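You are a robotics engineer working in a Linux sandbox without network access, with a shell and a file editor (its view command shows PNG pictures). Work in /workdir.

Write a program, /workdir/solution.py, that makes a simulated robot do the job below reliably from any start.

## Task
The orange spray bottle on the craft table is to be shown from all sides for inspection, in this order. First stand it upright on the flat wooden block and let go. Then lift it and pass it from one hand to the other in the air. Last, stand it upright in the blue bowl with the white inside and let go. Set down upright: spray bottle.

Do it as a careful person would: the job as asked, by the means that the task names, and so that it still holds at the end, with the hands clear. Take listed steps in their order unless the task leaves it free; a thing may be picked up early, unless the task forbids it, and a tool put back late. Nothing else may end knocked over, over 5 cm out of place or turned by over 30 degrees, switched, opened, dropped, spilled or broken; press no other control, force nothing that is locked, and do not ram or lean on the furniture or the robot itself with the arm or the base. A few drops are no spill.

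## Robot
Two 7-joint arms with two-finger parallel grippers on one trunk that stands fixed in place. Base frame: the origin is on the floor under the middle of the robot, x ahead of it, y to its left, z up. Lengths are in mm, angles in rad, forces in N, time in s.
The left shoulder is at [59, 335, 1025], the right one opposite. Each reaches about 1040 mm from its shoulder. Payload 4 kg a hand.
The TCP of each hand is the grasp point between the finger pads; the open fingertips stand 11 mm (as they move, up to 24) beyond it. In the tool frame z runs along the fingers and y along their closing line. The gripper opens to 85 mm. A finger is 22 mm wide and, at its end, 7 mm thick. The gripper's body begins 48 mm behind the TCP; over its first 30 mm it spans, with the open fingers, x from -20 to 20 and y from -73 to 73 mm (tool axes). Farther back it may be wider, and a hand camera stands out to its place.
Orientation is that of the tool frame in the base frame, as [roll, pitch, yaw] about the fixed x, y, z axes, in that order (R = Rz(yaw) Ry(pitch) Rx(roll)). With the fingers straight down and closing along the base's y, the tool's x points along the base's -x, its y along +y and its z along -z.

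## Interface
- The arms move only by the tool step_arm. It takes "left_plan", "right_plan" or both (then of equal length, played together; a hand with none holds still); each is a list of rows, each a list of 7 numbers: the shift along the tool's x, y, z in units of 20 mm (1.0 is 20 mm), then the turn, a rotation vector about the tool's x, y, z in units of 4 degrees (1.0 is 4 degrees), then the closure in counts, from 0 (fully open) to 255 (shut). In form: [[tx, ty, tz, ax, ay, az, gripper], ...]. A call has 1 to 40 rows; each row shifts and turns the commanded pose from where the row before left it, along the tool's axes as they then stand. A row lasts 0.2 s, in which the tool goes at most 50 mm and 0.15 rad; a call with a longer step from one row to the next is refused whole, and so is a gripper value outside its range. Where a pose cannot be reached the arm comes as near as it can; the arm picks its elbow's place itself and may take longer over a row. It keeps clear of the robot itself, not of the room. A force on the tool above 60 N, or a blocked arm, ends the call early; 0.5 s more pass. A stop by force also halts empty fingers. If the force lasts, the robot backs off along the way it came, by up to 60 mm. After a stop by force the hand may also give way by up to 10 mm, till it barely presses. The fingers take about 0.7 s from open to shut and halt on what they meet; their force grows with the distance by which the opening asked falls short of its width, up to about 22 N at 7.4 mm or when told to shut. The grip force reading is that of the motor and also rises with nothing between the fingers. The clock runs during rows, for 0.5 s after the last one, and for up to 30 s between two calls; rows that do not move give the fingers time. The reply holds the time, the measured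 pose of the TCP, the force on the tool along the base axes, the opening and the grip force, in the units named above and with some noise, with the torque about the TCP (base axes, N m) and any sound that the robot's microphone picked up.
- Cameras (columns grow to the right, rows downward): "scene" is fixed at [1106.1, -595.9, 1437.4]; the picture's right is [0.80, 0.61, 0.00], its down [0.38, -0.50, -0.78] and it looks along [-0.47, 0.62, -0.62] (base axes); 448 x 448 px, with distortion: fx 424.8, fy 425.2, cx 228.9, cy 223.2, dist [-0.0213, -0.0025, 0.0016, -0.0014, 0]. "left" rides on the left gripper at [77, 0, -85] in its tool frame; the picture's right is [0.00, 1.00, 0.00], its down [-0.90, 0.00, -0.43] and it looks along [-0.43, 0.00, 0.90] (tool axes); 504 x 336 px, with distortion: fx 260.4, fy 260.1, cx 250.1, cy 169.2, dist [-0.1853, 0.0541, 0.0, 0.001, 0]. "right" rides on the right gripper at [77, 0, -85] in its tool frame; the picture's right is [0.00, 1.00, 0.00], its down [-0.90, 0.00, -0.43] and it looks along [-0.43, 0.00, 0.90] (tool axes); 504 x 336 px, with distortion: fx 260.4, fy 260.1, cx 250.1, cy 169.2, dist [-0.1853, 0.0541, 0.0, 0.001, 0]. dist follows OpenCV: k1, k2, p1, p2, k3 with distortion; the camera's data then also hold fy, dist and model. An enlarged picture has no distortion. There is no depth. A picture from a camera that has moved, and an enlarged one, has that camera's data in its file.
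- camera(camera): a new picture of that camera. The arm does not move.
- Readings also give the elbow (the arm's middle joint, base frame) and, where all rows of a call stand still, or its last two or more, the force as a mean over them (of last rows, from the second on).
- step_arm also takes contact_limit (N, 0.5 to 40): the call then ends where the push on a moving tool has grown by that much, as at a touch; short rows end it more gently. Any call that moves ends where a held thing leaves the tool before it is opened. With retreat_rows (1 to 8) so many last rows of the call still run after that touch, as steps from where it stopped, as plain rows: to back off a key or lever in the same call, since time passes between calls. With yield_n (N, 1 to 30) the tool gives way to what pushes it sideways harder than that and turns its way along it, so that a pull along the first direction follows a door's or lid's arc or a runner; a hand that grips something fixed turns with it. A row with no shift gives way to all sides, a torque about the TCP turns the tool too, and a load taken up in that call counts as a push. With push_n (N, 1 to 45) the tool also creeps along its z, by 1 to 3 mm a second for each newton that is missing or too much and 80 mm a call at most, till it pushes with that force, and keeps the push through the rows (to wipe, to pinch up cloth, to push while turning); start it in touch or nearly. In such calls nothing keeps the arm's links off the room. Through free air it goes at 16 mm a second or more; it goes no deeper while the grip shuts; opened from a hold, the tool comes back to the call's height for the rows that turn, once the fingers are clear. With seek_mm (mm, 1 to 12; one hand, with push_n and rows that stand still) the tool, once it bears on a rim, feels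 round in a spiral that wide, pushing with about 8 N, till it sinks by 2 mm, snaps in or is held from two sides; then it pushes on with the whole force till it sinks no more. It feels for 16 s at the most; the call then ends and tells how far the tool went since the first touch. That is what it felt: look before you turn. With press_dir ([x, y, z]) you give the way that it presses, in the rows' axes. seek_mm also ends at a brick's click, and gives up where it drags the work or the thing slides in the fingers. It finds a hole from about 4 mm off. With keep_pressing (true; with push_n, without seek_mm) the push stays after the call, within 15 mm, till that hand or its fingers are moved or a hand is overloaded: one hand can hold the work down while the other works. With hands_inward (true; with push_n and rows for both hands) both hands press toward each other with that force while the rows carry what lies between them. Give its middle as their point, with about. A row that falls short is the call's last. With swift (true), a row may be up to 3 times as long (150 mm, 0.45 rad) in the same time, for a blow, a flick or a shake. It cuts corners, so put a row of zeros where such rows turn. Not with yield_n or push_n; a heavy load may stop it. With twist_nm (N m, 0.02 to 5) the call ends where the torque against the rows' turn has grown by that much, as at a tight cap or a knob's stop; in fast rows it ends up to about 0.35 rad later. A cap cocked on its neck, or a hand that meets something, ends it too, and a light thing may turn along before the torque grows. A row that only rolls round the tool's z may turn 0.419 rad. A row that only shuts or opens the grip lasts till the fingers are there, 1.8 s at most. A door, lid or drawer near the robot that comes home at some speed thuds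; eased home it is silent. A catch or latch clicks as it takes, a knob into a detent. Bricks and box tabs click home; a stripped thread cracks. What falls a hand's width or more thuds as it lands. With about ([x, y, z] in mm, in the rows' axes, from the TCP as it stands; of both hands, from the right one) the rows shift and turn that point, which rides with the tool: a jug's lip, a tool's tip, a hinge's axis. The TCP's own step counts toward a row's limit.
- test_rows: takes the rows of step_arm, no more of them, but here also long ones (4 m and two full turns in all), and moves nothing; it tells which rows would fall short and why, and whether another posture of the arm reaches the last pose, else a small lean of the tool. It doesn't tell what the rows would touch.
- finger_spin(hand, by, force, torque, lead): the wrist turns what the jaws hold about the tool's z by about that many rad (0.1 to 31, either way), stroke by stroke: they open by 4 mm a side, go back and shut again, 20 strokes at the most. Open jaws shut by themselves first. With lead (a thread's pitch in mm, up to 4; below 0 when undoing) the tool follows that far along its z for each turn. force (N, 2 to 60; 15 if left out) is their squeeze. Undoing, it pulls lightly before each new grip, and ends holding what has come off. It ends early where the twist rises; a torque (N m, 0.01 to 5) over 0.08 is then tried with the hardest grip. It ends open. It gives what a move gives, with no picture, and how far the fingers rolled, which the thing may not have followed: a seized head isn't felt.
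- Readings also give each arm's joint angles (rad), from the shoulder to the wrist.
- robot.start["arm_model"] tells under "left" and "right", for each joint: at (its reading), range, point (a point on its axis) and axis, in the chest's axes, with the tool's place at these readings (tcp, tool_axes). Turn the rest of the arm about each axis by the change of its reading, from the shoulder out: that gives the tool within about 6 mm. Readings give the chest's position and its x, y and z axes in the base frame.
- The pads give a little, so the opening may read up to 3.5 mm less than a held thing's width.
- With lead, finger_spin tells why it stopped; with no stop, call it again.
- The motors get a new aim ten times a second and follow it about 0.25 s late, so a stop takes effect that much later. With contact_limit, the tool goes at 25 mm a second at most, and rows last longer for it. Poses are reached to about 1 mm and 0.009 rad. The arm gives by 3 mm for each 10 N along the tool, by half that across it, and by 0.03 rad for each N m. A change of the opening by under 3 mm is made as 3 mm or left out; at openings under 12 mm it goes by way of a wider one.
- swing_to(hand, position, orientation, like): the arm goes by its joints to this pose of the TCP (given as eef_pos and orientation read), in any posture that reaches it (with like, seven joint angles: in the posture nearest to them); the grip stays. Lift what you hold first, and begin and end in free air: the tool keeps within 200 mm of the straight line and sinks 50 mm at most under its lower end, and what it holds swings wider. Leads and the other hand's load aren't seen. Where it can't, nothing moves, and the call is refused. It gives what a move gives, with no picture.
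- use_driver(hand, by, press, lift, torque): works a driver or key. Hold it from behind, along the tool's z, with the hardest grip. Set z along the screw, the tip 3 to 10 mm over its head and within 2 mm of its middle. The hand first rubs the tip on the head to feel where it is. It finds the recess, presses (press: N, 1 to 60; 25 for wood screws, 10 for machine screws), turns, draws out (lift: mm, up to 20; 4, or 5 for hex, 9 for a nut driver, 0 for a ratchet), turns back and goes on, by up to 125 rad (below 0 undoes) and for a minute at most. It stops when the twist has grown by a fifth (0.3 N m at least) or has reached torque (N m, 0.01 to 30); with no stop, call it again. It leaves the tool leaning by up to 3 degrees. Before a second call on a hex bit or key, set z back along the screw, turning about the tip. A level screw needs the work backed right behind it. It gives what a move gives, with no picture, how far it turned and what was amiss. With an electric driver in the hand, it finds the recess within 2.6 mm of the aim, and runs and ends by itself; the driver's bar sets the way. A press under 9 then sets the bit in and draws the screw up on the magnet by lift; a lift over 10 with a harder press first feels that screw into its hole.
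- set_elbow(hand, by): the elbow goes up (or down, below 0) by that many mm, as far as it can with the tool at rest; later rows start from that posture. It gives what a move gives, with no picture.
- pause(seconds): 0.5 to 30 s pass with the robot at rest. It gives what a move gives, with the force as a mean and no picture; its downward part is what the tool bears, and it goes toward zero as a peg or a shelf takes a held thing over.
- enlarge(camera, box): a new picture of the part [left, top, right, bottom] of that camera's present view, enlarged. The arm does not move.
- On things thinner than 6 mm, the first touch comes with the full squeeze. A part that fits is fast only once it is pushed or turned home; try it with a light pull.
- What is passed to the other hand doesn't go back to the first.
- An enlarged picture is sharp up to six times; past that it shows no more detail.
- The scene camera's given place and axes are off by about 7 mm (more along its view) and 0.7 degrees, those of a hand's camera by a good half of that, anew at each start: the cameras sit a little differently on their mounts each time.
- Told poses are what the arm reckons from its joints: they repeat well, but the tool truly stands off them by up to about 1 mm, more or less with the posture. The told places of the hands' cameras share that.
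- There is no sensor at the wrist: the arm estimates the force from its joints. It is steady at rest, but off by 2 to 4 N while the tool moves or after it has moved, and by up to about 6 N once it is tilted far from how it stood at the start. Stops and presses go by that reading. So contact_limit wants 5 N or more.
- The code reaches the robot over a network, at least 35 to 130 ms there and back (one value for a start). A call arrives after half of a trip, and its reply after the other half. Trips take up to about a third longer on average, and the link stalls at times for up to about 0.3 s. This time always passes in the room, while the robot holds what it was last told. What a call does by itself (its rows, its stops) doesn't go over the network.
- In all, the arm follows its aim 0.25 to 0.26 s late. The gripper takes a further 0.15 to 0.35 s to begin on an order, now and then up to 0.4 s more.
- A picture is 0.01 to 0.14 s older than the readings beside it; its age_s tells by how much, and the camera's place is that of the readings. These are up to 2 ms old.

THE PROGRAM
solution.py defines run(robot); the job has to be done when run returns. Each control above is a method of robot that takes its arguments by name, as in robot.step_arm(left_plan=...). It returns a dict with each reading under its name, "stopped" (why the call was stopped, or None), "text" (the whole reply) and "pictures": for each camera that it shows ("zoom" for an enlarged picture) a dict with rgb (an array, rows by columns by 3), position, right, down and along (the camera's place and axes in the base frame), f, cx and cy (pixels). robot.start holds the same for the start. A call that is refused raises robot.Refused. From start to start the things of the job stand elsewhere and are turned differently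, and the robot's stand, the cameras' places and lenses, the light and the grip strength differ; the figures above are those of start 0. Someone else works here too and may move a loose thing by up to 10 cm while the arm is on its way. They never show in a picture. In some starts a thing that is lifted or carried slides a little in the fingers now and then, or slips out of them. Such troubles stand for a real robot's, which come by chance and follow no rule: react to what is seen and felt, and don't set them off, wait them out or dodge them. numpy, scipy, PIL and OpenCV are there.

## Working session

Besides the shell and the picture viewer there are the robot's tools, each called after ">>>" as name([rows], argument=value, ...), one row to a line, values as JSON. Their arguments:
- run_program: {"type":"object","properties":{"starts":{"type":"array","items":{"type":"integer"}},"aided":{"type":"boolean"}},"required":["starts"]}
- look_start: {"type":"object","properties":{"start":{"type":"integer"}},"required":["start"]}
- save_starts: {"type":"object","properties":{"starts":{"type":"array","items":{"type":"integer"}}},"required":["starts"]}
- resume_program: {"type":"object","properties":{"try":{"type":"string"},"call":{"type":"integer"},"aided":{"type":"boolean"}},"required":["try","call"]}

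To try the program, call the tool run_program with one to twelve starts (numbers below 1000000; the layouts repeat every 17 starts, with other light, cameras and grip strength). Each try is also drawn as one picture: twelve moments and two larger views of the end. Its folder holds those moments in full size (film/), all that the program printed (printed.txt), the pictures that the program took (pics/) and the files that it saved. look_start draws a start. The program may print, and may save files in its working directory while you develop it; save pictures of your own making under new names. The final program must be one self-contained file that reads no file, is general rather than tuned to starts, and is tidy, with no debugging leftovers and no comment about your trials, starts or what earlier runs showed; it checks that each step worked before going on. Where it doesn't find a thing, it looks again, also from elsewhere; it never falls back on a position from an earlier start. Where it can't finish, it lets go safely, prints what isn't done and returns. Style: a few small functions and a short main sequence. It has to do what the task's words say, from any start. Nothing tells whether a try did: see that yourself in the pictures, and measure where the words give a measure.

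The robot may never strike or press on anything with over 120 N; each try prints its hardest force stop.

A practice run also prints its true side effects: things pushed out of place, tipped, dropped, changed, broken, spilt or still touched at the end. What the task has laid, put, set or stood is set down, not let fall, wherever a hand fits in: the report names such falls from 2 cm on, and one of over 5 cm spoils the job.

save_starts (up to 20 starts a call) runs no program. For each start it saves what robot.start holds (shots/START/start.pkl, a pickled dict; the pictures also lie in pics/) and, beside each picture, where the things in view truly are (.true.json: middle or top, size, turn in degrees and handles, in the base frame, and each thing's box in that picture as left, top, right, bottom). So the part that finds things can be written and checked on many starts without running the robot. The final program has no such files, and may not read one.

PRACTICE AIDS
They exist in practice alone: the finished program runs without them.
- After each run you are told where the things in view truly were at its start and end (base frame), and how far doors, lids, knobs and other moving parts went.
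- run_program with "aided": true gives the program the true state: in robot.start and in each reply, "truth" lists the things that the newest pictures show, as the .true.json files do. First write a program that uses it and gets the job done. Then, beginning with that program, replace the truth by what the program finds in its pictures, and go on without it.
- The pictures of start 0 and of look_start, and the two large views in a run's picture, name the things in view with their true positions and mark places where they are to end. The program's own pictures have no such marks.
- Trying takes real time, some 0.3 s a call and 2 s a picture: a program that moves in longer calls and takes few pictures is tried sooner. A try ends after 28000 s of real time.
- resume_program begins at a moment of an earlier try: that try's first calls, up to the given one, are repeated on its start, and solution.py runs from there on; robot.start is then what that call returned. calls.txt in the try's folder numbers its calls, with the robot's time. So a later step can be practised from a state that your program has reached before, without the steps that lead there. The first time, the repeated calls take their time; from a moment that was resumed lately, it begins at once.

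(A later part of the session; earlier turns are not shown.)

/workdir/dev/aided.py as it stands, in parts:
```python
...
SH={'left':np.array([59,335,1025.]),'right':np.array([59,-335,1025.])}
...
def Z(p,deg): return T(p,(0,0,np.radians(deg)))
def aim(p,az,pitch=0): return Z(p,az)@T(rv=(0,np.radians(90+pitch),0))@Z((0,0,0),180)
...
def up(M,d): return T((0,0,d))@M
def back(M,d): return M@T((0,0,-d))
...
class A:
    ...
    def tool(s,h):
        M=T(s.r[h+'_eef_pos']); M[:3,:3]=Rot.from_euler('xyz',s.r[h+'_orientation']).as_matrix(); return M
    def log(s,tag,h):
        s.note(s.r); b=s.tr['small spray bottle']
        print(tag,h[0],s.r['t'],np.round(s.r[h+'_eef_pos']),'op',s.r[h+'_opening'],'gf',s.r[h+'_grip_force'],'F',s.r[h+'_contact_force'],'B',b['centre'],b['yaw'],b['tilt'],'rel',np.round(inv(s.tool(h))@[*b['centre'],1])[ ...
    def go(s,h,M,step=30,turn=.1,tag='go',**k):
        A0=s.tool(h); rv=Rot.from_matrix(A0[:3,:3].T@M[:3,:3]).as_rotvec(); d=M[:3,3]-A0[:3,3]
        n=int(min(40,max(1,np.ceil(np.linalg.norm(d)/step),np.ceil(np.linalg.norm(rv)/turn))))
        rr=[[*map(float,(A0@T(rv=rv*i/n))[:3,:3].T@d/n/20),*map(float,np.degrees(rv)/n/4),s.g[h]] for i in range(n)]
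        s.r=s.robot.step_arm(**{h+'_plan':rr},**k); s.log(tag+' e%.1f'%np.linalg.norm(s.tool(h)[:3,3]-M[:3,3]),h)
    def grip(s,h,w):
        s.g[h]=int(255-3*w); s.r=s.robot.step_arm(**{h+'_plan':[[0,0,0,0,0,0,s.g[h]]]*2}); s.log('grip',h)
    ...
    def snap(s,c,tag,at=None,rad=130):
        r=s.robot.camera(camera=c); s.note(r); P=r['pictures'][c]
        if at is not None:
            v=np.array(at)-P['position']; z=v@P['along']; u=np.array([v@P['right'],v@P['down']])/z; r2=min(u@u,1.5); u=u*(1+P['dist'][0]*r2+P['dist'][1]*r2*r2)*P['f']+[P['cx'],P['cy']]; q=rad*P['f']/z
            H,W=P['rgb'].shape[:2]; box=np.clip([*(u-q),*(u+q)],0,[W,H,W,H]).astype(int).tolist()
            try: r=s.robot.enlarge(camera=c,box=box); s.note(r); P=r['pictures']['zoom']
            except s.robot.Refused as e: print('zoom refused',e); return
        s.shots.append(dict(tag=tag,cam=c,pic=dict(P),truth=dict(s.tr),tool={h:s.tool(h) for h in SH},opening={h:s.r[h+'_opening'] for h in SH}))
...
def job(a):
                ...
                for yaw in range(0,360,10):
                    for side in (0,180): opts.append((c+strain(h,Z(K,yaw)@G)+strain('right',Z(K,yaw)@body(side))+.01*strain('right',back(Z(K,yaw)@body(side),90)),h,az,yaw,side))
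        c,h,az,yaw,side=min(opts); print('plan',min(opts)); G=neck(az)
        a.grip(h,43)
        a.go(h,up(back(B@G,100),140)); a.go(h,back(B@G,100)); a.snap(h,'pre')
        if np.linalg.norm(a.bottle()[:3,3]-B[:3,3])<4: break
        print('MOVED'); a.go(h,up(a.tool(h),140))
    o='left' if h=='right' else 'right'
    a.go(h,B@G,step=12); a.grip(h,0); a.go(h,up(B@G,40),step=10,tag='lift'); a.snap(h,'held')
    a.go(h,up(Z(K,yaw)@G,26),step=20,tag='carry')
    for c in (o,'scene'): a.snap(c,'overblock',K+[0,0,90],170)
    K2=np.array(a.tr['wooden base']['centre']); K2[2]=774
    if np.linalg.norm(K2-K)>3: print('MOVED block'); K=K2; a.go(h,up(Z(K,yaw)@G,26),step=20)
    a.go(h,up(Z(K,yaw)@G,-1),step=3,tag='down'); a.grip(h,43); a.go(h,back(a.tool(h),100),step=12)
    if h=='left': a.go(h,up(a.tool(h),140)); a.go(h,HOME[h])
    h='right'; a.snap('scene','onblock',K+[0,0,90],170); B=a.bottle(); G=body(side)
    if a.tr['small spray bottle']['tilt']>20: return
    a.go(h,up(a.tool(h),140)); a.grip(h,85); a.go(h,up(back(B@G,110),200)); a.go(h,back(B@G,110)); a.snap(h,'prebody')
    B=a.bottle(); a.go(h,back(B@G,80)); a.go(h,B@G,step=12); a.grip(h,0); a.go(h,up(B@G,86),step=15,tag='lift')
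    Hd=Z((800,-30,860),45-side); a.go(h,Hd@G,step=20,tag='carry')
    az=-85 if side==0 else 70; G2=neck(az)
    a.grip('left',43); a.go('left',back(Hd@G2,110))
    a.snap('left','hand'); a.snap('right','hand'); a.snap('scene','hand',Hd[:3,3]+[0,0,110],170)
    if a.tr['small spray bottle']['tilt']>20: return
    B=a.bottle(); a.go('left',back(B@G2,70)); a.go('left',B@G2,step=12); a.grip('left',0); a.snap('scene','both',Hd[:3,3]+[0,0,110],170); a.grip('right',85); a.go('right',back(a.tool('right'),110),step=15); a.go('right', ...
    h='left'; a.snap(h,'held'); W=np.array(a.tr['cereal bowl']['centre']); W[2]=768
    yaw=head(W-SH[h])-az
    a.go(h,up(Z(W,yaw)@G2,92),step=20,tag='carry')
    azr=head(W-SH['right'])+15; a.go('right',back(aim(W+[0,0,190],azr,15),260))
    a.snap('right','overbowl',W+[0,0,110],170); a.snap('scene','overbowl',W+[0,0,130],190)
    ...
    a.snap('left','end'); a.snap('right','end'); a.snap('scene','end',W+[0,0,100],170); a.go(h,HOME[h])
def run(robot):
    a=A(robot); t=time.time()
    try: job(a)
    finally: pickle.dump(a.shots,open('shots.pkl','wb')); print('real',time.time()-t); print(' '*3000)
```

```bash
cd /workdir/runs; for d in 007_*; do echo == $d; sed 's/\.0\b//g' $d/printed.txt | grep -E 'plan|MOVED|REFUS|refus|stopped| e([4-9]|[1-9][0-9]+)[. ]|\[.[a-z]' | grep -v 'changed by as much' | cut -c1-300; tail -n 3 $d/printed.txt | grep go | sed 's/.* B / B /'| cut -c1-40; done
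```

```text
== 007_start1
plan (np.float64(0.8833605439026776), 'right', 180, 190, 180)
 B [808.0, 291.0, 883.0] 107.0 2 rel [-8
== 007_start10
plan (np.float64(0.9768516230293319), 'right', 40, 340, 0)
go e212.1 l 97.2 [597. 382. 944.] op 43.2 gf 0.1 F [-3.1, -1.3, -0.3] B [703, 419, 883] -89 2 rel [-54. -26. 113.]  
 B [703.0, 419.0, 883.0] -89.0 2 rel [-5
== 007_start12
plan (np.float64(2.2081341999652038), 'right', -80, 50, 0)
 B [774.0, 388.0, 883.0] -95.0 1 rel [-1
== 007_start13
plan (np.float64(0.7215777258627531), 'right', -40, 20, 0)
lift e0.9 r 51.4 [ 716. -320.  912.] op 40.5 gf 0.4 F [2.7, 1.5, 2.3] B [700, -334, 887] -175 2 rel [-29.   7. -14.] stopped in row 6 (right hand): the held thing left the tool; the commanded pose is now the measured one 
go e13.2 l 65.2 [767. -39. 921.] op 52 gf 12.6 F [-20.4, 18.9, 0.4] B [799, -74, 887] -154 2 rel [-34.  -7.  47.]  
go e33.3 r 79.2 [ 760. -116.  924.] op 83.1 gf 0.1 F [-3.7, -10.7, 0.2] B [777, -144, 886] -174 10 rel [-39.  31.   3.] stopped in row 8 (left hand): the arm was blocked (hand on the other arm); the commanded pose is now the measured one ['stops so far: 1']
go e5.5 r 82.9 [ 561. -225. 1122.] op 85.2 gf 0 F [3.3, -0.3, 3] B [787, -167, 872] 141 0 rel [-99. -19. 327.]  ['stops so far: 1']
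carry e1.6 l 87.4 [ 864.  248. 1009.] op 0 gf 17.3 F [0.2, 0, -1.5] B [787, -167, 872] 141 0 rel [-138.  421.  -32.]  ['stops so far: 1']
go e2.2 r 91.5 [ 708.   55. 1025.] op 85.2 gf 0.2 F [2.8, 1.4, 3] B [787, -167, 872] 141 0 rel [-180.  201.  -80.]  ['stops so far: 1']
go e0.7 l 93.8 [864. 248. 939.] op 0 gf 18 F [-1.5, -1.9, 0.6] B [787, -167, 872] 141 0 rel [-68. 421. -30.]  ['stops so far: 1']
down e0.1 l 97.2 [864. 248. 912.] op 0 gf 18.1 F [-1.4, -1, -0.6] B [787, -167, 872] 141 0 rel [-40. 421. -33.]  ['stops so far: 1']
grip l 98.8 [864. 248. 912.] op 42.8 gf 0 F [-1.5, -1, -0.6] B [787, -167, 872] 141 0 rel [-40. 421. -33.]  ['stops so far: 1']
go e1.2 l 101.2 [765. 260. 913.] op 42.8 gf 0 F [-0.9, 0.3, -1.1] B [787, -167, 872] 141 0 rel [-41. 422.  67.]  ['stops so far: 1']
go e1 l 104.7 [ 560.  269. 1120.] op 42.8 gf 0.1 F [-1.2, -0.2, -1.3] B [787, -167, 872] 141 0 rel [-86. 421. 345.]  ['stops so far: 1']
 B [787.0, -167.0, 872.0] 141.0 0 rel [-
== 007_start14
plan (np.float64(2.515992031440751), 'right', 180, 210, 180)
lift e35.9 r 27.2 [889. -99. 914.] op 28.1 gf 37 F [-0.2, 0.3, -3.9] B [884, -97, 877] -31 2 rel [-38.  -0.  -4.] stopped in row 4 (right hand): the arm was blocked; the commanded pose is now the measured one ['stops so far: 1']
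carry e1.9 r 30.6 [ 718. -270.  949.] op 28.1 gf 36.7 F [2.1, 0.2, -4.9] B [714, -272, 911] 30 0 rel [-38.  -0.  -5.]  ['stops so far: 1']
down e0.8 r 33.4 [ 719. -270.  924.] op 28.1 gf 36.7 F [0.2, 0.4, -3.7] B [714, -272, 886] 30 0 rel [-38.  -1.  -5.]  ['stops so far: 1']
grip r 34.8 [ 718. -270.  924.] op 43.3 gf 0 F [0.2, -1.4, 0.6] B [714, -271, 886] 30 0 rel [-38.  -1.  -4.]  ['stops so far: 1']
go e0.4 r 37.2 [ 631. -320.  924.] op 43.3 gf 0 F [0.6, 0.7, 1.5] B [714, -271, 886] 30 0 rel [-38.  -1.  96.]  ['stops so far: 1']
go e0.7 r 39 [ 632. -320. 1064.] op 43.3 gf 0.1 F [-1, -1.1, -0.5] B [714, -271, 886] 30 0 rel [-178.   -0.   96.]  ['stops so far: 1']
grip r 40.6 [ 632. -320. 1063.] op 85.1 gf 0 F [-0.3, -0.9, -0.4] B [714, -271, 886] 30 0 rel [-177.   -1.   95.]  ['stops so far: 1']
go e0.9 r 41.9 [ 624. -322. 1050.] op 85.1 gf 0.1 F [0, 0.3, 0] B [714, -271, 886] 30 0 rel [-140.    0.  135.]  ['stops so far: 1']
go e1.4 r 43.9 [ 623. -323.  849.] op 85.1 gf 0.1 F [1, -1, -0.9] B [714, -271, 886] 30 0 rel [58.  0. 95.]  ['stops so far: 1']
go e0.7 r 45 [ 650. -308.  844.] op 85.1 gf 0.1 F [-0.2, -0.8, -0.1] B [714, -271, 886] 30 0 rel [57. -0. 64.]  ['stops so far: 1']
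go e0.9 r 47 [ 717. -270.  827.] op 85.1 gf 0 F [0.3, 0.8, 1.4] B [714, -271, 886] 30 0 rel [ 57.  -1. -16.]  ['stops so far: 1']
grip r 49.2 [ 717. -270.  827.] op 50.9 gf 35.7 F [0.5, 0.7, 1] B [715, -271, 886] 30 0 rel [ 57.   0. -15.]  ['stops so far: 1']
lift e0.5 r 51.2 [ 717. -269.  912.] op 50.9 gf 35.6 F [1.5, -0.2, -4.9] B [714, -271, 972] 30 0 rel [ 58.   0. -16.]  ['stops so far: 1']
carry e1.1 r 54.4 [796. -33. 914.] op 50.9 gf 36 F [0.3, -0.6, -5.4] B [794, -36, 973] 45 0 rel [ 57.   1. -15.]  ['stops so far: 1']
grip l 56 [ 560.  270. 1120.] op 42.9 gf 0.1 F [0.8, -0.1, -0.9] B [793, -36, 973] 45 0 rel [ -1. 289. 293.]  ['stops so far: 1']
go e1.1 l 59.8 [ 750.   74. 1011.] op 42.9 gf 0 F [0.7, -2.1, 1] B [793, -36, 973] 45 0 rel [-38.   8. 118.]  ['stops so far: 1']
go e1.3 l 61.2 [ 769.   39. 1010.] op 42.9 gf 0 F [-0.3, -0.9, 2.2] B [793, -36, 973] 45 0 rel [-37.  10.  78.]  ['stops so far: 1']
go e0.6 l 63 [ 797.  -25. 1011.] op 42.9 gf 0.1 F [1.2, -1, 0.8] B [793, -36, 973] 45 0 rel [-38.   8.   8.]  ['stops so far: 1']
grip l 64.4 [ 797.  -25. 1012.] op 28.1 gf 37.1 F [0.4, -1.8, 0.9] B [793, -36, 973] 45 0 rel [-39.   9.   8.]  ['stops so far: 1']
grip r 66.2 [795. -34. 915.] op 85.1 gf 0 F [0.8, -1.2, 1.4] B [793, -36, 972] 45 0 rel [ 56.  -0. -15.]  ['stops so far: 1']
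go e0.8 r 68.4 [ 720. -110.  938.] op 85.1 gf 0.1 F [1, -1.1, 0.6] B [793, -36, 972] 45 0 rel [55. -1. 95.]  ['stops so far: 1']
go e0.8 r 72.5 [ 560. -231. 1120.] op 85.1 gf 0 F [1.7, -0.5, -0.1] B [793, -36, 972] 45 0 rel [   1. -157.  299.]  ['stops so far: 1']
carry e1.8 l 75.5 [ 750.   74. 1012.] op 28.1 gf 37.2 F [0.6, -0.9, 0.8] B [754, 63, 974] 89 0 rel [-38.   9.   7.]  ['stops so far: 1']
go e1.5 r 79.6 [ 577. -106. 1026.] op 85.1 gf 0 F [0.6, -1.2, 0.8] B [754, 63, 973] 89 0 rel [ 10.   9. 250.]  ['stops so far: 1']
go e1 l 81.9 [751.  74. 938.] op 28.1 gf 36.9 F [0.4, -1.7, 0.8] B [755, 63, 899] 89 0 rel [-39.   9.   8.]  ['stops so far: 1']
down e9.1 l 85.1 [752.  74. 922.] op 28.1 gf 37.6 F [0.2, -1.1, 5.6] B [755, 63, 883] 90 1 rel [-39.   9.   7.]  ['stops so far: 1']
grip l 87.7 [751.  74. 920.] op 43.3 gf 0 F [0.9, -1.7, 0.4] B [761, 63, 883] 90 4 rel [-37.   7.  13.]  ['stops so far: 1']
go e6.8 l 90.1 [657. 109. 913.] op 43.3 gf 0 F [1.2, -1.8, 1.1] B [761, 63, 883] 90 4 rel [-30.   6. 114.]  ['stops so far: 1']
go e0.1 l 93.3 [ 560.  270. 1120.] op 43.3 gf 0.1 F [0.8, 0.3, -0.5] B [761, 63, 883] 90 4 rel [-100.  191.  304.]  ['stops so far: 1']
 B [761.0, 63.0, 883.0] 90.0 4 rel [-100
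== 007_start15
plan (np.float64(1.1711837416551345), 'right', 180, 190, 180)
go e4.5 r 40 [ 724. -281.  922.] op 43.2 gf 0 F [-0.6, 0.2, -1.7] B [818, -264, 886] 10 0 rel [-36.  -0.  96.]  
 B [576.0, 275.0, 1057.0] 85.0 15 rel [-
== 007_start2
plan (np.float64(2.576579974178972), 'right', 180, 200, 180)
lift e2.3 r 57.3 [909.  33. 911.] op 32.7 gf 37.5 F [1, -1.2, -5.2] B [860, 16, 879] 25 36 rel [-41.  -0. -45.] stopped in row 6 (right hand): the held thing left the tool; the commanded pose is now the measured one 
 B [758.0, -71.0, 886.0] 50.0 37 rel [-1
== 007_start3
plan (np.float64(0.16123869361811005), 'right', -10, 20, 0)
 B [830.0, 129.0, 883.0] -111.0 2 rel [-
== 007_start4
plan (np.float64(0.33423535195820336), 'right', 180, 190, 180)
 B [926.0, 500.0, 883.0] 122.0 2 rel [ -
== 007_start6
plan (np.float64(0.6490515505563366), 'right', -40, 40, 0)
 B [784.0, 360.0, 883.0] -94.0 0 rel [ -
== 007_start8
plan (np.float64(0.2258719956918894), 'right', 20, 350, 0)
 B [842.0, 276.0, 883.0] -100.0 0 rel [-
== 007_start9
plan (np.float64(1.840456838687243), 'right', 180, 190, 180)
 B [874.0, 469.0, 883.0] 120.0 3 rel [ -
```

```bash
cd /workdir/runs; f(){ sed 's/\.0\b//g' $1/printed.txt | sed -n "$2" | cut -c1-135; echo; }; f 007_start15 '18,40p'; f 007_start2 '16,22p'; f 007_start13 '16,20p'
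```

```text
go e0.8 r 48 [ 744. -278.  844.] op 85.1 gf 0.1 F [0.3, -0.1, -3] B [818, -264, 886] 10 0 rel [57. -1. 65.]  
go e0.6 r 50 [ 822. -263.  827.] op 85.1 gf 0 F [-0.5, -1.2, -2.2] B [818, -264, 886] 10 0 rel [ 57.   0. -16.]  
grip r 51.7 [ 822. -263.  827.] op 50.9 gf 24.2 F [-0.6, -1.2, -2.1] B [818, -264, 886] 10 0 rel [ 57.   0. -16.]  
lift e1.3 r 54.4 [ 822. -262.  912.] op 50.9 gf 23.9 F [-0.1, -1.2, -7] B [818, -263, 967] 9 0 rel [ 53.  -0. -15.]  
carry e1.1 r 57.3 [796. -35. 913.] op 50.6 gf 24 F [0.6, -1.7, -7.3] B [793, -38, 963] 44 1 rel [ 48.  -0. -15.]  
grip l 58.9 [ 560.  270. 1120.] op 43.2 gf 0.1 F [0.9, 0.4, 0.4] B [792, -38, 963] 44 1 rel [ -9. 290. 298.]  
go e1.4 l 62.8 [ 752.   75. 1010.] op 43.2 gf 0 F [-2.3, -0.9, -1.4] B [792, -38, 963] 44 1 rel [-46.  12. 119.]  
go e0.5 l 64 [ 768.   37. 1001.] op 43.2 gf 0.1 F [-0.6, -0.3, 0.2] B [792, -37, 963] 44 1 rel [-38.   8.  77.]  
go e0.9 l 65.8 [ 797.  -27. 1002.] op 43.2 gf 0 F [0.4, -1.2, -0.2] B [792, -38, 963] 44 1 rel [-39.   9.   8.]  
grip l 67.4 [ 797.  -26. 1002.] op 28.2 gf 24.7 F [-0.1, -0.3, -0.6] B [793, -37, 963] 44 1 rel [-39.   8.   8.]  
grip r 69.1 [796. -35. 912.] op 85.1 gf 0.1 F [1.4, -0.6, -2.1] B [793, -37, 961] 44 1 rel [ 47.  -0. -14.]  
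go e0.7 r 71.2 [ 719. -110.  936.] op 85.1 gf 0.1 F [1.2, 0.4, -3.5] B [793, -37, 962] 44 1 rel [47.  0. 96.]  
go e0.8 r 75 [ 560. -231. 1120.] op 85.1 gf 0.1 F [0.2, -0.2, -3] B [793, -37, 962] 44 1 rel [ -10. -158.  303.]  
carry e1.2 l 78.4 [ 847.  229. 1010.] op 27.5 gf 25.1 F [0.7, 1.7, -6.9] B [854, 220, 969] 105 0 rel [-41.   8.   8.]  
go e2.9 r 82.1 [ 692.   36. 1028.] op 85.1 gf 0 F [2.1, -0.8, -1.4] B [854, 220, 970] 105 0 rel [  5.   8. 252.]  
go e1.3 l 85 [848. 228. 940.] op 27.5 gf 24.8 F [2, 0.9, -7.6] B [855, 219, 899] 105 0 rel [-41.   8.   8.]  
down e10.8 l 88.1 [849. 228. 923.] op 27.5 gf 24.8 F [2, 1.7, -5] B [856, 220, 883] 105 0 rel [-40.   7.   8.] stopped in row 13 (left 
grip l 89.5 [849. 229. 922.] op 42.9 gf 0.1 F [2.5, 2.5, -5.4] B [854, 216, 883] 106 3 rel [-39.  12.   6.]  
go e1.1 l 91.8 [750. 242. 923.] op 43.2 gf 0.6 F [1.6, 0.8, -4.8] B [779, 228, 879] 81 33 rel [-44.  10.  30.]  
go e0.5 l 95.4 [ 560.  270. 1120.] op 42.9 gf 0.1 F [0.7, 2.9, -4.1] B [576, 275, 1057] 85 15 rel [-47.  -7.  45.]  
real 130.4140088558197
                                                                                                                                       

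go e0.6 r 47.6 [ 807.   -2. 1050.] op 85.2 gf 0.2 F [1, -1, -0.3] B [905, 33, 886] 20 0 rel [-139.    1.  135.]  
go e0.7 r 49.5 [807.  -2. 850.] op 85.2 gf 0.1 F [1.9, -0.3, 0.7] B [905, 33, 886] 20 0 rel [57.  1. 95.]  
go e1.5 r 50.6 [835.   7. 842.] op 85.2 gf 0.1 F [1, -1.7, 1.5] B [905, 33, 886] 20 0 rel [59. -1. 64.]  
go e0.9 r 52.6 [908.  34. 827.] op 85.2 gf 0.1 F [1.4, -1.5, 0.8] B [905, 33, 886] 20 0 rel [ 57.   0. -15.]  
grip r 54.8 [908.  34. 827.] op 50.7 gf 38 F [1.1, -1.1, 0.7] B [905, 34, 886] 20 0 rel [ 57.  -1. -15.]  
lift e2.3 r 57.3 [909.  33. 911.] op 32.7 gf 37.5 F [1, -1.2, -5.2] B [860, 16, 879] 25 36 rel [-41.  -0. -45.] stopped in row 6 (right
carry e3.2 r 59.4 [796. -34. 916.] op 32.7 gf 37.4 F [3.1, -1.7, -5.8] B [759, -71, 886] 50 37 rel [-40.   0. -45.]  

go e0.4 r 42.3 [ 615. -358. 1050.] op 85.2 gf 0 F [2.4, 0.5, 4.1] B [730, -314, 886] -159 0 rel [-135.    1.  154.]  
go e1.6 r 44.4 [ 616. -360.  849.] op 85.2 gf 0 F [4, 1.3, 5.4] B [730, -314, 886] -159 0 rel [ 62.  -1. 113.]  
go e0.4 r 45.5 [ 643. -347.  843.] op 85.2 gf 0 F [3.6, 0.4, 1.6] B [730, -314, 886] -159 0 rel [62.  0. 82.]  
go e0.5 r 47.5 [ 716. -319.  827.] op 85.2 gf 0 F [3.3, 2.5, 3.8] B [730, -314, 886] -159 0 rel [61.  0.  3.]  
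grip r 49.8 [ 716. -320.  827.] op 50.8 gf 31.6 F [3.1, 3, 3.2] B [730, -314, 886] -159 0 rel [61.  0.  3.]  
```

View /workdir/runs/007_start2/film.png

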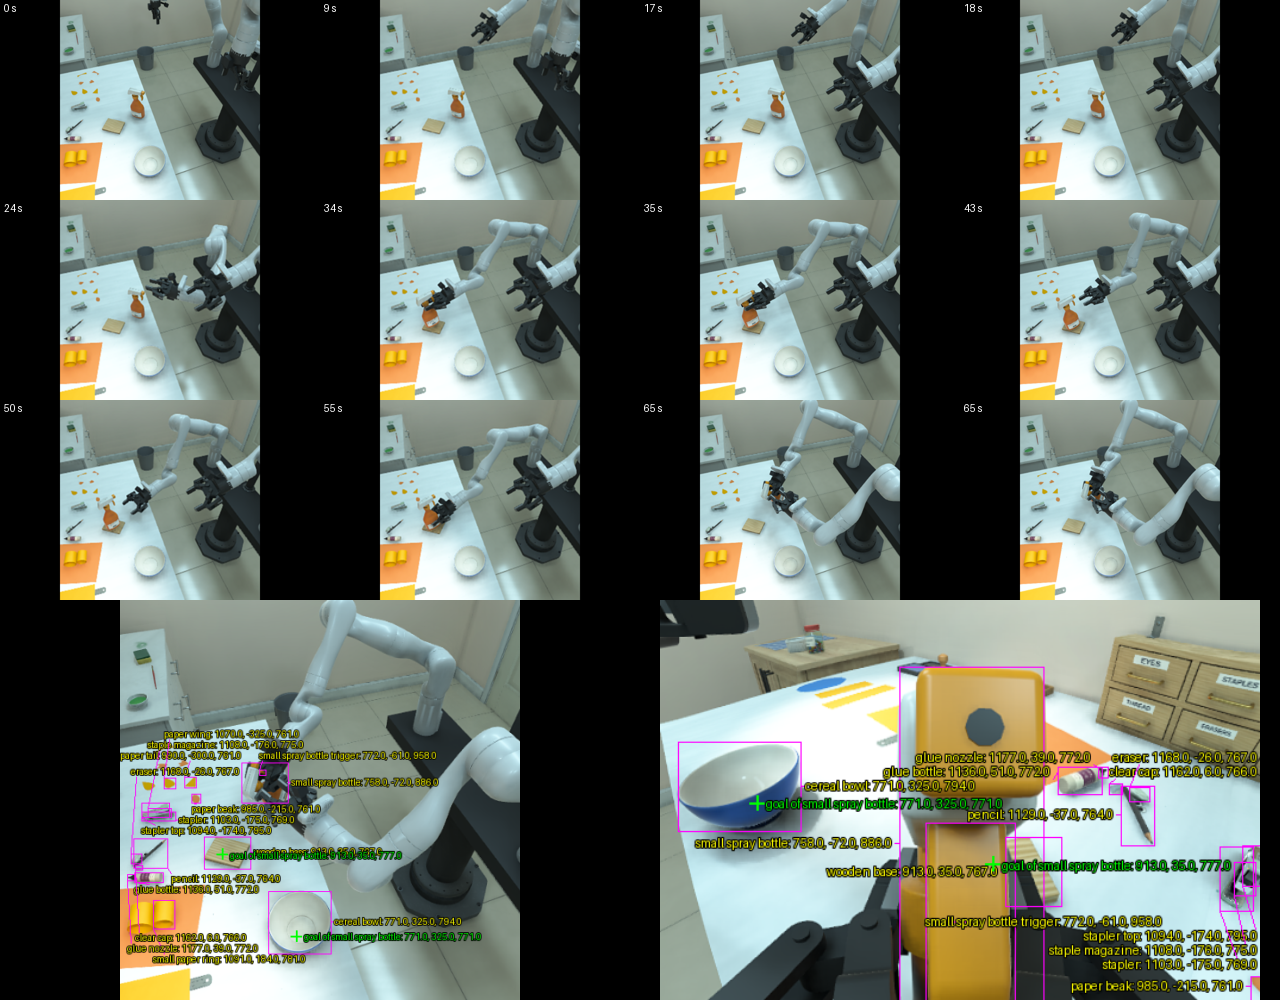

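```bash
cd /workdir; python3 - <<'E'
s=open('dev/aided.py').read()
s=s.replace("s.r['stopped'] or '',[l for l in s.r['text'].split('\\n') if not l.startswith(('t:','left','right','chest','stopped'))] or '')","s.r[h+'_joint angles'],s.r['stopped'] or '',[l for l in s.r['text'].split('\\n') if not l.startswith(('t:','left','right','chest','stop'))] or '')")
open('dev/aided.py','w').write(s)
s=s.replace("a.snap(h,'held')\n    a.go(h,up(Z(K,yaw)@G,26),step=20,tag='carry')","""a.go(h,up(B@G,100),step=10,tag='lift'); a.snap(h,'held');a.grip(h,0)
    a.go(h,up(Z(K,yaw)@G,86),step=20,tag='carry');a.grip(h,0)
    a.go(h,up(Z(K,yaw)@G,26),step=20,tag='carry')""")
s=s.replace("    a.grip('left',43); a.go('left',back(Hd@G2,110))","    return")
s=s.replace("        r=s.robot.camera(camera=c);","        if tag!='held': return\n        r=s.robot.camera(camera=c);")
open('solution.py','w').write(s)
E
```

```text
(no output)
```

>>> run_program(starts=[2,13,14], aided=true)

```text
start 2: the program ran to its end; ended at 65 s after 26 calls; force stops 0; side effects: spray is still touched; picture: runs/008_start2/film.png
truly, at the start (base frame, mm): small spray bottle middle [749.0, 2.0, 872.0], turned -39.0 degrees; wooden base middle [913.0, 35.0, 767.0], turned -33.0 degrees; cereal bowl middle [771.0, 325.0, 794.0], turned -142.0 degrees
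truly, at the end (base frame, mm): small spray bottle middle [793.0, -36.0, 916.0], turned 43.0 degrees; wooden base middle [913.0, 35.0, 767.0], turned -33.0 degrees; cereal bowl middle [771.0, 325.0, 794.0], turned -142.0 degrees; small spray bottle trigger middle [768.0, -61.0, 982.0], turned to -0.0 degrees (shut 0.0, open 20.0); paper beak middle [985.0, -215.0, 761.0], its own corners [[974.0, -201.0, 761.0], [981.0, -232.0, 761.0], [996.0, -229.0, 761.0], [989.0, -198.0, 761.0]], 100% lying open; stapler top middle [1094.0, -174.0, 795.0], turned to -8.8 degrees (shut -9.0, open -140.0); paper tail middle [990.0, -300.0, 761.0], its own corners [[982.0, -271.0, 761.0], [977.0, -319.0, 762.0], [984.0, -322.0, 762.0], [1018.0, -288.0, 761.0]], 100% lying open; pencil middle [1129.0, -37.0, 764.0], turned 128.0 degrees; staple magazine middle [1108.0, -176.0, 775.0], turned to -6.6 degrees (shut -7.0, open 2.0); stapler middle [1103.0, -175.0, 769.0], turned 172.0 degrees; glue bottle middle [1136.0, 51.0, 772.0], turned -107.0 degrees; small paper ring middle [1091.0, 184.0, 781.0], its own corners [[1097.0, 156.0, 762.0], [1084.0, 157.0, 760.0], [1089.0, 211.0, 760.0], [1102.0, 210.0, 762.0]], 34% lying open; clear cap middle [1162.0, 6.0, 766.0], turned -110.0 degrees; eraser middle [1168.0, -26.0, 767.0], turned -116.0 degrees; glue nozzle middle [1177.0, 39.0, 772.0], turned -107.0 degrees; paper wing middle [1070.0, -325.0, 761.0], its own corners [[1049.0, -310.0, 761.0], [1078.0, -352.0, 762.0], [1081.0, -351.0, 762.0], [1077.0, -300.0, 761.0]], 100% lying open
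truly, parts that move: small spray bottle trigger turns from 0 (shut) to 20 (open) degrees: -0 at the start, -0 to -0 on the way, -0 at the end; stapler top turns from -9 (shut) to -140 (open) degrees: -8.8 at the start, -8.8 to -8.8 on the way, -8.8 at the end; staple magazine turns from -7 (shut) to 2 (open) degrees: -6.6 at the start, -6.6 to -6.6 on the way, -6.6 at the end

start 13: the program ran to its end; ended at 58 s after 26 calls; force stops 0; side effects: spray is still touched; picture: runs/008_start13/film.png
truly, at the start (base frame, mm): small spray bottle middle [758.0, -181.0, 872.0], turned -111.0 degrees; wooden base middle [722.0, -318.0, 767.0], turned -88.0 degrees; cereal bowl middle [869.0, 248.0, 794.0], turned -7.0 degrees; small spray bottle trigger middle [769.0, -153.0, 940.0], turned to -0.0 degrees (shut 0.0, open 20.0)
truly, at the end (base frame, mm): small spray bottle middle [808.0, -25.0, 973.0], turned -135.0 degrees; wooden base middle [722.0, -318.0, 767.0], turned -88.0 degrees; cereal bowl middle [869.0, 248.0, 794.0], turned -7.0 degrees; small spray bottle trigger middle [830.0, -3.0, 1040.0], turned to -0.0 degrees (shut 0.0, open 20.0); paper beak middle [985.0, -265.0, 761.0], its own corners [[974.0, -251.0, 761.0], [981.0, -282.0, 761.0], [996.0, -279.0, 761.0], [989.0, -248.0, 761.0]], 100% lying open; small paper ring middle [1091.0, 133.0, 781.0], its own corners [[1097.0, 105.0, 762.0], [1084.0, 107.0, 760.0], [1089.0, 161.0, 760.0], [1102.0, 160.0, 762.0]], 34% lying open; glue bottle middle [1136.0, 1.0, 772.0], turned -107.0 degrees; pencil middle [1129.0, -88.0, 764.0], turned 128.0 degrees; stapler top middle [1094.0, -239.0, 795.0], turned to -8.8 degrees (shut -9.0, open -140.0); googly eye middle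 [1146.0, -90.0, 762.0], turned -90.0 degrees; clear cap middle [1162.0, -44.0, 766.0], turned -110.0 degrees; paper tail middle [990.0, -350.0, 761.0], its own corners [[982.0, -321.0, 761.0], [977.0, -369.0, 762.0], [984.0, -372.0, 762.0], [1018.0, -338.0, 761.0]], 100% lying open; staple magazine middle [1108.0, -241.0, 775.0], turned to -6.6 degrees (shut -7.0, open 2.0); stapler middle [1103.0, -240.0, 769.0], turned 172.0 degrees; eraser middle [1168.0, -76.0, 767.0], turned -116.0 degrees; glue nozzle middle [1177.0, -12.0, 772.0], turned -107.0 degrees
truly, parts that move: small spray bottle trigger turns from 0 (shut) to 20 (open) degrees: -0 at the start, -0 to -0 on the way, -0 at the end; stapler top turns from -9 (shut) to -140 (open) degrees: -8.8 at the start, -8.8 to -8.8 on the way, -8.8 at the end; staple magazine turns from -7 (shut) to 2 (open) degrees: -6.6 at the start, -6.6 to -6.6 on the way, -6.6 at the end

start 14: the program ran to its end; ended at 59 s after 26 calls; force stops 0; side effects: spray is still touched; picture: runs/008_start14/film.png
truly, at the start (base frame, mm): small spray bottle middle [888.0, -94.0, 872.0], turned -31.0 degrees; wooden base middle [723.0, -267.0, 767.0], turned 97.0 degrees; cereal bowl middle [755.0, 72.0, 794.0], turned 38.0 degrees
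truly, at the end (base frame, mm): small spray bottle middle [794.0, -35.0, 971.0], turned 44.0 degrees; wooden base middle [723.0, -267.0, 767.0], turned 97.0 degrees; cereal bowl middle [755.0, 72.0, 794.0], turned 38.0 degrees; small spray bottle trigger middle [771.0, -56.0, 1039.0], turned to -0.0 degrees (shut 0.0, open 20.0); paper beak middle [985.0, -215.0, 761.0], its own corners [[974.0, -201.0, 761.0], [981.0, -232.0, 761.0], [996.0, -229.0, 761.0], [989.0, -198.0, 761.0]], 100% lying open; paper tail middle [990.0, -300.0, 761.0], its own corners [[982.0, -271.0, 761.0], [977.0, -319.0, 762.0], [984.0, -322.0, 762.0], [1018.0, -288.0, 761.0]], 100% lying open; pencil middle [1129.0, -37.0, 764.0], turned 128.0 degrees; glue bottle middle [1136.0, 51.0, 772.0], turned -107.0 degrees; googly eye middle [1146.0, -40.0, 762.0], turned -90.0 degrees; small paper ring middle [1091.0, 184.0, 781.0], its own corners [[1097.0, 156.0, 762.0], [1084.0, 157.0, 760.0], [1089.0, 211.0, 760.0], [1102.0, 210.0, 762.0]], 34% lying open; clear cap middle [1162.0, 6.0, 766.0], turned -110.0 degrees; eraser middle [1168.0, -26.0, 767.0], turned -116.0 degrees; stapler top middle [1130.0, -238.0, 795.0], turned to -8.8 degrees (shut -9.0, open -140.0); glue nozzle middle [1177.0, 39.0, 772.0], turned -107.0 degrees; paper wing middle [1070.0, -325.0, 761.0], its own corners [[1049.0, -310.0, 761.0], [1078.0, -352.0, 762.0], [1081.0, -351.0, 762.0], [1077.0, -300.0, 761.0]], 100% lying open; staple magazine middle [1144.0, -240.0, 775.0], turned to -6.6 degrees (shut -7.0, open 2.0)
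truly, parts that move: small spray bottle trigger turns from 0 (shut) to 20 (open) degrees: -0 at the start, -0 to -0 on the way, -0 at the end; stapler top turns from -9 (shut) to -140 (open) degrees: -8.8 at the start, -8.8 to -8.8 on the way, -8.8 at the end; staple magazine turns from -7 (shut) to 2 (open) degrees: -6.6 at the start, -6.6 to -6.6 on the way, -6.6 at the end
```

```bash
cd /workdir/runs; for s in 2 13 14; do sed 's/\.0\b//g; s/  */ /g' 008_start$s/printed.txt | sed -n '6,16p;23,25p'| cut -c1-260; echo; done
```

```text
go e1 r 25.1 [676. 61. 910.] op 43.2 gf 0.1 F [0.6, 1.3, 0.2] B [749, 2, 872] -39 0 rel [-38. -1. 95.] [0.93, 1.515, -0.3, 0.557, -1.332, -1.77, 1.087] 
go e0.7 r 27.6 [753. -1. 911.] op 43.2 gf 0.1 F [-1.1, 0.7, -0.2] B [749, 2, 872] -39 0 rel [-39. 0. -5.] [0.787, 1.491, -0.276, 0.613, -1.288, -1.637, 1.063] 
grip r 29.1 [752. -1. 911.] op 27.9 gf 38.7 F [-1.2, 1, -0.4] B [749, 2, 872] -39 0 rel [-39. 0. -4.] [0.787, 1.491, -0.276, 0.613, -1.288, -1.637, 1.065] 
lift e1 r 30.7 [753. -1. 949.] op 27.9 gf 38.5 F [0, 1.6, -4.6] B [749, 2, 911] -39 0 rel [-38. 0. -5.] [0.782, 1.417, -0.281, 0.658, -1.293, -1.644, 1.093] 
lift e1 r 32.6 [ 753. -0. 1010.] op 27.9 gf 39.2 F [0.5, -0.2, -5.7] B [750, 2, 972] -39 0 rel [-39. 0. -4.] [0.777, 1.316, -0.288, 0.689, -1.299, -1.646, 1.162] 
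grip r 33.7 [ 753. -0. 1010.] op 27.9 gf 38.8 F [0.6, -0.2, -7.1] B [750, 2, 972] -39 0 rel [-38. 0. -4.] [0.777, 1.318, -0.286, 0.689, -1.299, -1.646, 1.162] 
carry e0.7 r 37.2 [ 908. 33. 1011.] op 27.9 gf 39.3 F [0.7, -1.6, -5.8] B [903, 32, 971] 16 0 rel [-40. -1. -5.] [0.305, 1.124, -0.274, 1.171, -0.12, -0.731, 0.339] 
grip r 38.2 [ 908. 33. 1011.] op 27.9 gf 38.6 F [0.5, -1.5, -6] B [903, 32, 971] 16 0 rel [-40. -1. -5.] [0.305, 1.124, -0.274, 1.171, -0.12, -0.731, 0.339] 
carry e2.1 r 40.3 [908. 32. 952.] op 27.9 gf 38.4 F [2, -2.4, -4.8] B [902, 31, 912] 16 0 rel [-40. -1. -6.] [0.309, 1.225, -0.267, 1.155, -0.077, -0.813, 0.305] 
down e2.6 r 42.9 [909. 33. 926.] op 27.9 gf 38.6 F [2.5, -0.8, -0.6] B [903, 33, 886] 16 0 rel [-40. -2. -5.] [0.298, 1.281, -0.286, 1.129, -0.04, -0.836, 0.302] 
grip r 45.6 [909. 34. 923.] op 42.9 gf 0.1 F [1.7, -0.7, 0.2] B [904, 33, 886] 18 0 rel [-37. -1. -5.] [0.3, 1.286, -0.284, 1.126, -0.04, -0.838, 0.3] 
go e1.3 r 57.6 [906. 34. 826.] op 85.2 gf 0.1 F [1.9, -0.3, 0.2] B [904, 33, 886] 18 0 rel [ 58. 0. -15.] [0.346, 1.351, -0.239, 1.063, -0.216, -0.656, 0.386] 
grip r 59.9 [906. 34. 827.] op 50.7 gf 38.2 F [1.7, 0.1, 0.3] B [904, 33, 886] 18 0 rel [ 58. 0. -15.] [0.346, 1.351, -0.239, 1.063, -0.216, -0.656, 0.386] 
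lift e63.5 r 62.2 [899. 30. 850.] op 51.6 gf 0.1 F [0.6, -2.2, -2.1] B [883, 25, 886] 21 0 rel [ 30. -0. -26.] [0.346, 1.262, -0.218, 1.126, -0.264, -0.579, 0.394] stopped in row 6 (right hand): the arm was blocked; the commanded pose is now the measured one 

go e1.3 r 19.6 [ 662. -241. 909.] op 43.2 gf 0 F [2.4, 1.5, 4.7] B [758, -181, 872] -111 0 rel [-37. -6. 113.] [-0.354, 1.108, -0.22, 2.164, 0.742, -1.525, 0.225] 
go e0.3 r 22 [ 750. -192. 910.] op 43.2 gf 0 F [3.3, 0.5, 3.9] B [758, -181, 872] -111 0 rel [-38. -6. 12.] [-0.232, 1.119, -0.286, 1.899, 0.609, -1.307, 0.129] 
grip r 23.6 [ 750. -192. 911.] op 28.1 gf 31.7 F [3.7, 0.8, 4.3] B [758, -181, 872] -111 0 rel [-39. -6. 12.] [-0.23, 1.119, -0.286, 1.897, 0.607, -1.307, 0.129] 
lift e0 r 25 [ 750. -192. 950.] op 28.1 gf 32.1 F [3.3, 1.6, -1.1] B [758, -182, 911] -111 0 rel [-39. -5. 12.] [-0.241, 1.021, -0.305, 1.929, 0.593, -1.248, 0.096] 
lift e0.6 r 27.1 [ 751. -193. 1010.] op 28.1 gf 31 F [3, 0.5, -1.4] B [758, -182, 971] -112 0 rel [-39. -6. 12.] [-0.26, 0.878, -0.333, 1.948, 0.583, -1.145, 0.028] 
grip r 28.2 [ 751. -192. 1009.] op 28.1 gf 31.9 F [2.9, 0.5, -1.5] B [758, -182, 971] -112 0 rel [-38. -6. 11.] [-0.258, 0.878, -0.332, 1.948, 0.583, -1.145, 0.028] 
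carry e0.4 r 30.6 [ 718. -316. 1011.] op 28.1 gf 31.9 F [1.3, -0.2, -3.7] B [731, -315, 972] -160 0 rel [-39. -5. 12.] [0.045, 0.857, -0.372, 2.066, -0.611, -1.525, 0.374] 
grip r 31.6 [ 717. -316. 1010.] op 28.1 gf 32.3 F [1, 0.1, -3.5] B [730, -315, 972] -160 0 rel [-38. -5. 11.] [0.045, 0.857, -0.37, 2.068, -0.609, -1.525, 0.372] 
carry e0.4 r 33 [ 717. -317. 951.] op 28.1 gf 32 F [2.4, -0.3, -4.4] B [731, -316, 912] -160 0 rel [-39. -5. 13.] [0.068, 1.018, -0.339, 2.04, -0.574, -1.642, 0.297] 
down e1.9 r 35.5 [ 718. -317. 925.] op 28.1 gf 31.2 F [3.6, -0.9, -0.3] B [731, -316, 886] -161 0 rel [-39. -5. 12.] [0.08, 1.08, -0.319, 2.021, -0.564, -1.67, 0.272] 
grip r 37 [ 718. -317. 924.] op 43.2 gf 0.1 F [3.3, -1.4, 2.3] B [731, -316, 886] -161 0 rel [-38. -5. 12.] [0.082, 1.082, -0.318, 2.019, -0.564, -1.672, 0.272] 
go e0.5 r 50.1 [ 716. -321. 827.] op 85.2 gf 0 F [3.5, 0.5, 3.2] B [731, -316, 886] -161 0 rel [61. -0. 3.] [-0.59, 1.22, -0.475, 1.997, 0.607, -1.105, 0.389] 
grip r 52.4 [ 716. -322. 827.] op 50.8 gf 31.2 F [3.2, 0.4, 3.3] B [731, -316, 886] -161 0 rel [61. -1. 3.] [-0.59, 1.218, -0.475, 1.998, 0.607, -1.105, 0.389] 
lift e0.9 r 54.2 [ 716. -320. 912.] op 50.8 gf 31.3 F [3.6, 0.6, -1.7] B [731, -315, 971] -161 0 rel [61. -0. 3.] [-0.618, 1.002, -0.538, 2.063, 0.552, -0.988, 0.309] 

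go e0.8 r 20.3 [806. -44. 910.] op 43.3 gf 0 F [0, -0.1, 1.6] B [888, -94, 872] -31 0 rel [-39. 1. 96.] [0.583, 1.415, -0.454, 0.887, -0.991, -1.557, 0.934] 
go e1.2 r 22.8 [892. -96. 909.] op 43.3 gf 0.1 F [0.9, 1.1, 0.9] B [888, -94, 872] -31 0 rel [-37. -0. -4.] [0.497, 1.499, -0.417, 0.628, -0.97, -1.344, 1.068] 
grip r 24.4 [891. -96. 910.] op 28.1 gf 37.2 F [1.7, 1.6, 1.3] B [888, -94, 872] -31 0 rel [-38. -0. -4.] [0.497, 1.497, -0.417, 0.63, -0.972, -1.344, 1.07] 
lift e39.4 r 26.5 [889. -98. 911.] op 28.1 gf 37.8 F [-0.1, 0, -3.7] B [884, -97, 874] -31 2 rel [-37. 0. -4.] [0.489, 1.47, -0.421, 0.675, -0.988, -1.344, 1.084] stopped in row 5 (right hand): the arm was blocked; the commanded pose is now the measured one 
lift e75.9 r 29.6 [887. -98. 934.] op 28.1 gf 36.2 F [0.4, 1.3, -5.1] B [880, -98, 897] -31 5 rel [-38. 0. -4.] [0.485, 1.41, -0.419, 0.716, -1.03, -1.337, 1.157] stopped in row 10 (right hand): the arm was blocked; the commanded pose is now the measured one 
grip r 30.7 [886. -99. 922.] op 28.1 gf 37.6 F [2.3, 1.4, -3.9] B [879, -99, 886] -31 5 rel [-37. -0. -4.] [0.485, 1.428, -0.415, 0.714, -1.025, -1.34, 1.152] 
carry e10.4 r 33.9 [ 718. -270. 1021.] op 28.1 gf 36.8 F [0, -1, -4.2] B [715, -272, 984] 30 1 rel [-37. -0. -4.] [-0.459, 0.84, -0.312, 2.009, 0.819, -1.197, -0.059] 
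grip r 34.9 [ 719. -270. 1020.] op 28.1 gf 36.7 F [-0.9, -1.9, -3.9] B [716, -272, 983] 30 1 rel [-37. 0. -4.] [-0.459, 0.843, -0.314, 2.009, 0.817, -1.197, -0.058] 
carry e0.5 r 36.3 [ 719. -269. 950.] op 28.1 gf 36.9 F [0.2, -0.6, -3.5] B [715, -271, 913] 30 1 rel [-37. -0. -4.] [-0.445, 1.014, -0.29, 1.984, 0.829, -1.285, 0.042] 
down e0.3 r 38.7 [ 719. -269. 924.] op 28.1 gf 37 F [0.2, -0.3, -2.8] B [715, -271, 887] 30 1 rel [-37. -0. -4.] [-0.438, 1.075, -0.278, 1.965, 0.834, -1.309, 0.08] 
grip r 40.1 [ 719. -269. 924.] op 43.3 gf 0 F [0.9, -0.7, 0.6] B [715, -270, 886] 30 0 rel [-38. -1. -4.] [-0.438, 1.075, -0.278, 1.965, 0.834, -1.309, 0.08] 
go e1.4 r 51.7 [ 718. -268. 828.] op 85.1 gf 0 F [1.8, -3.1, 2.9] B [715, -270, 886] 30 0 rel [ 56. 0. -15.] [-0.398, 1.155, -0.237, 1.923, 0.806, -1.155, 0.093] 
grip r 53.8 [ 718. -269. 828.] op 50.9 gf 36.5 F [1.8, -2.5, 3.4] B [715, -270, 886] 30 0 rel [ 56. -0. -15.] [-0.4, 1.154, -0.236, 1.923, 0.806, -1.154, 0.094] 
lift e0.9 r 55.6 [ 718. -268. 912.] op 50.9 gf 35.9 F [-0.7, -1.7, -4.3] B [716, -269, 970] 30 0 rel [ 56. -1. -14.] [-0.421, 0.942, -0.278, 1.984, 0.812, -1.038, -0.014] 
```

```bash
cd /workdir; python3 - <<'E'
s=open('dev/aided.py').read()
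i=s.index("    a.go(h,up(Z(K,yaw)@G,26),step=20,tag='carry')"); j=s.index("def run(robot)")
s=s[:i]+'''    def tests():
        for d,az,pit in [(860,0,0),(900,0,0),(930,0,0),(960,0,0),(1000,0,0),(860,30,0),(860,45,0),(860,-45,0),(800,55,0),(900,30,0)]:
            M=aim(SH[h]+[d*np.cos(.26),d*np.sin(.26),-75],15+az,pit)
            a.go(h,aim((760,-150,1000),15),tag='x');a.go(h,aim((760,-150,1000),15),tag='x'); a.go(h,M,tag='x'); print('T',d,az,end=' '); a.go(h,up(M,50),step=10,tag='lift')
        a.go(h,aim((760,-150,1000),15),tag='x');a.go(h,aim((760,-150,1000),15),tag='x')
    tests()
    a.go(h,up(Z(K,yaw)@G,26));a.go(h,Z(K,yaw)@G,step=3); a.grip(h,60); a.go(h,back(a.tool(h),100)); a.go(h,up(a.tool(h),200))
    for d in (900,1000,1030):
        M=aim(SH[h]+[d*np.cos(.45),d*np.sin(.45),-50],26,0); a.go(h,up(M,100),tag='x'); a.go(h,M,tag='x');print('T',d,'empty',end=' '); a.go(h,up(M,50),step=10,tag='lift')
'''+s[j:]
s=s.replace("        r=s.robot.camera(camera=c);","        if tag!='held': return\n        r=s.robot.camera(camera=c);")
s=s.replace("finally: pickle","finally: robot.camera(camera='scene'); pickle")
open('solution.py','w').write(s)
E
```

```text
(no output)
```

>>> run_program(starts=[8], aided=true)

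```text
start 8: the program ran to its end; ended at 129 s after 66 calls; force stops 0; side effects: none; picture: runs/009_start8/film.png
truly, at the start (base frame, mm): small spray bottle middle [882.0, 35.0, 872.0], turned 180.0 degrees; wooden base middle [744.0, -233.0, 767.0], turned -9.0 degrees; cereal bowl middle [841.0, 268.0, 794.0], turned -99.0 degrees
truly, at the end (base frame, mm): small spray bottle middle [751.0, -236.0, 886.0], turned 163.0 degrees; wooden base middle [744.0, -233.0, 767.0], turned -9.0 degrees; cereal bowl middle [841.0, 268.0, 794.0], turned -99.0 degrees; small paper ring middle [1091.0, 183.0, 781.0], its own corners [[1097.0, 155.0, 762.0], [1084.0, 157.0, 760.0], [1089.0, 211.0, 760.0], [1102.0, 210.0, 762.0]], 34% lying open; large paper ring middle [1144.0, 180.0, 786.0], its own corners [[1150.0, 151.0, 762.0], [1136.0, 152.0, 760.0], [1142.0, 208.0, 760.0], [1156.0, 207.0, 762.0]], 33% lying open; glue bottle middle [1136.0, 51.0, 772.0], turned -107.0 degrees; orange paper sheet middle [1150.0, 183.0, 760.0], its own corners [[1039.0, 320.0, 760.0], [987.0, 118.0, 760.0], [1263.0, 43.0, 760.0], [1311.0, 251.0, 760.0]], 100% lying open; glue nozzle middle [1177.0, 38.0, 772.0], turned -107.0 degrees; clear cap middle [1162.0, 6.0, 766.0], turned -110.0 degrees; pencil middle [1129.0, -38.0, 764.0], turned 128.0 degrees; eraser middle [1168.0, -26.0, 767.0], turned -116.0 degrees; pupil of eye one middle [1156.0, -30.0, 761.0], turned to -0.2 degrees (shut 0.0, open 360.0); googly eye middle [1156.0, -31.0, 762.0], turned -90.0 degrees; stapler top middle [1094.0, -136.0, 795.0], turned to -8.8 degrees (shut -9.0, open -140.0); staple magazine middle [1108.0, -138.0, 775.0], turned to -6.6 degrees (shut -7.0, open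 2.0); stapler middle [1103.0, -137.0, 769.0], turned 172.0 degrees
truly, parts that move: small spray bottle trigger turns from 0 (shut) to 20 (open) degrees: -0 at the start, -0 to -0 on the way, -0 at the end; stapler top turns from -9 (shut) to -140 (open) degrees: -8.8 at the start, -8.8 to -8.8 on the way, -8.8 at the end; staple magazine turns from -7 (shut) to 2 (open) degrees: -6.6 at the start, -6.6 to -6.6 on the way, -6.6 at the end; pupil of eye one turns from 0 (shut) to 360 (open) degrees: -0.2 at the start, -0.2 to -0.2 on the way, -0.2 at the end
```

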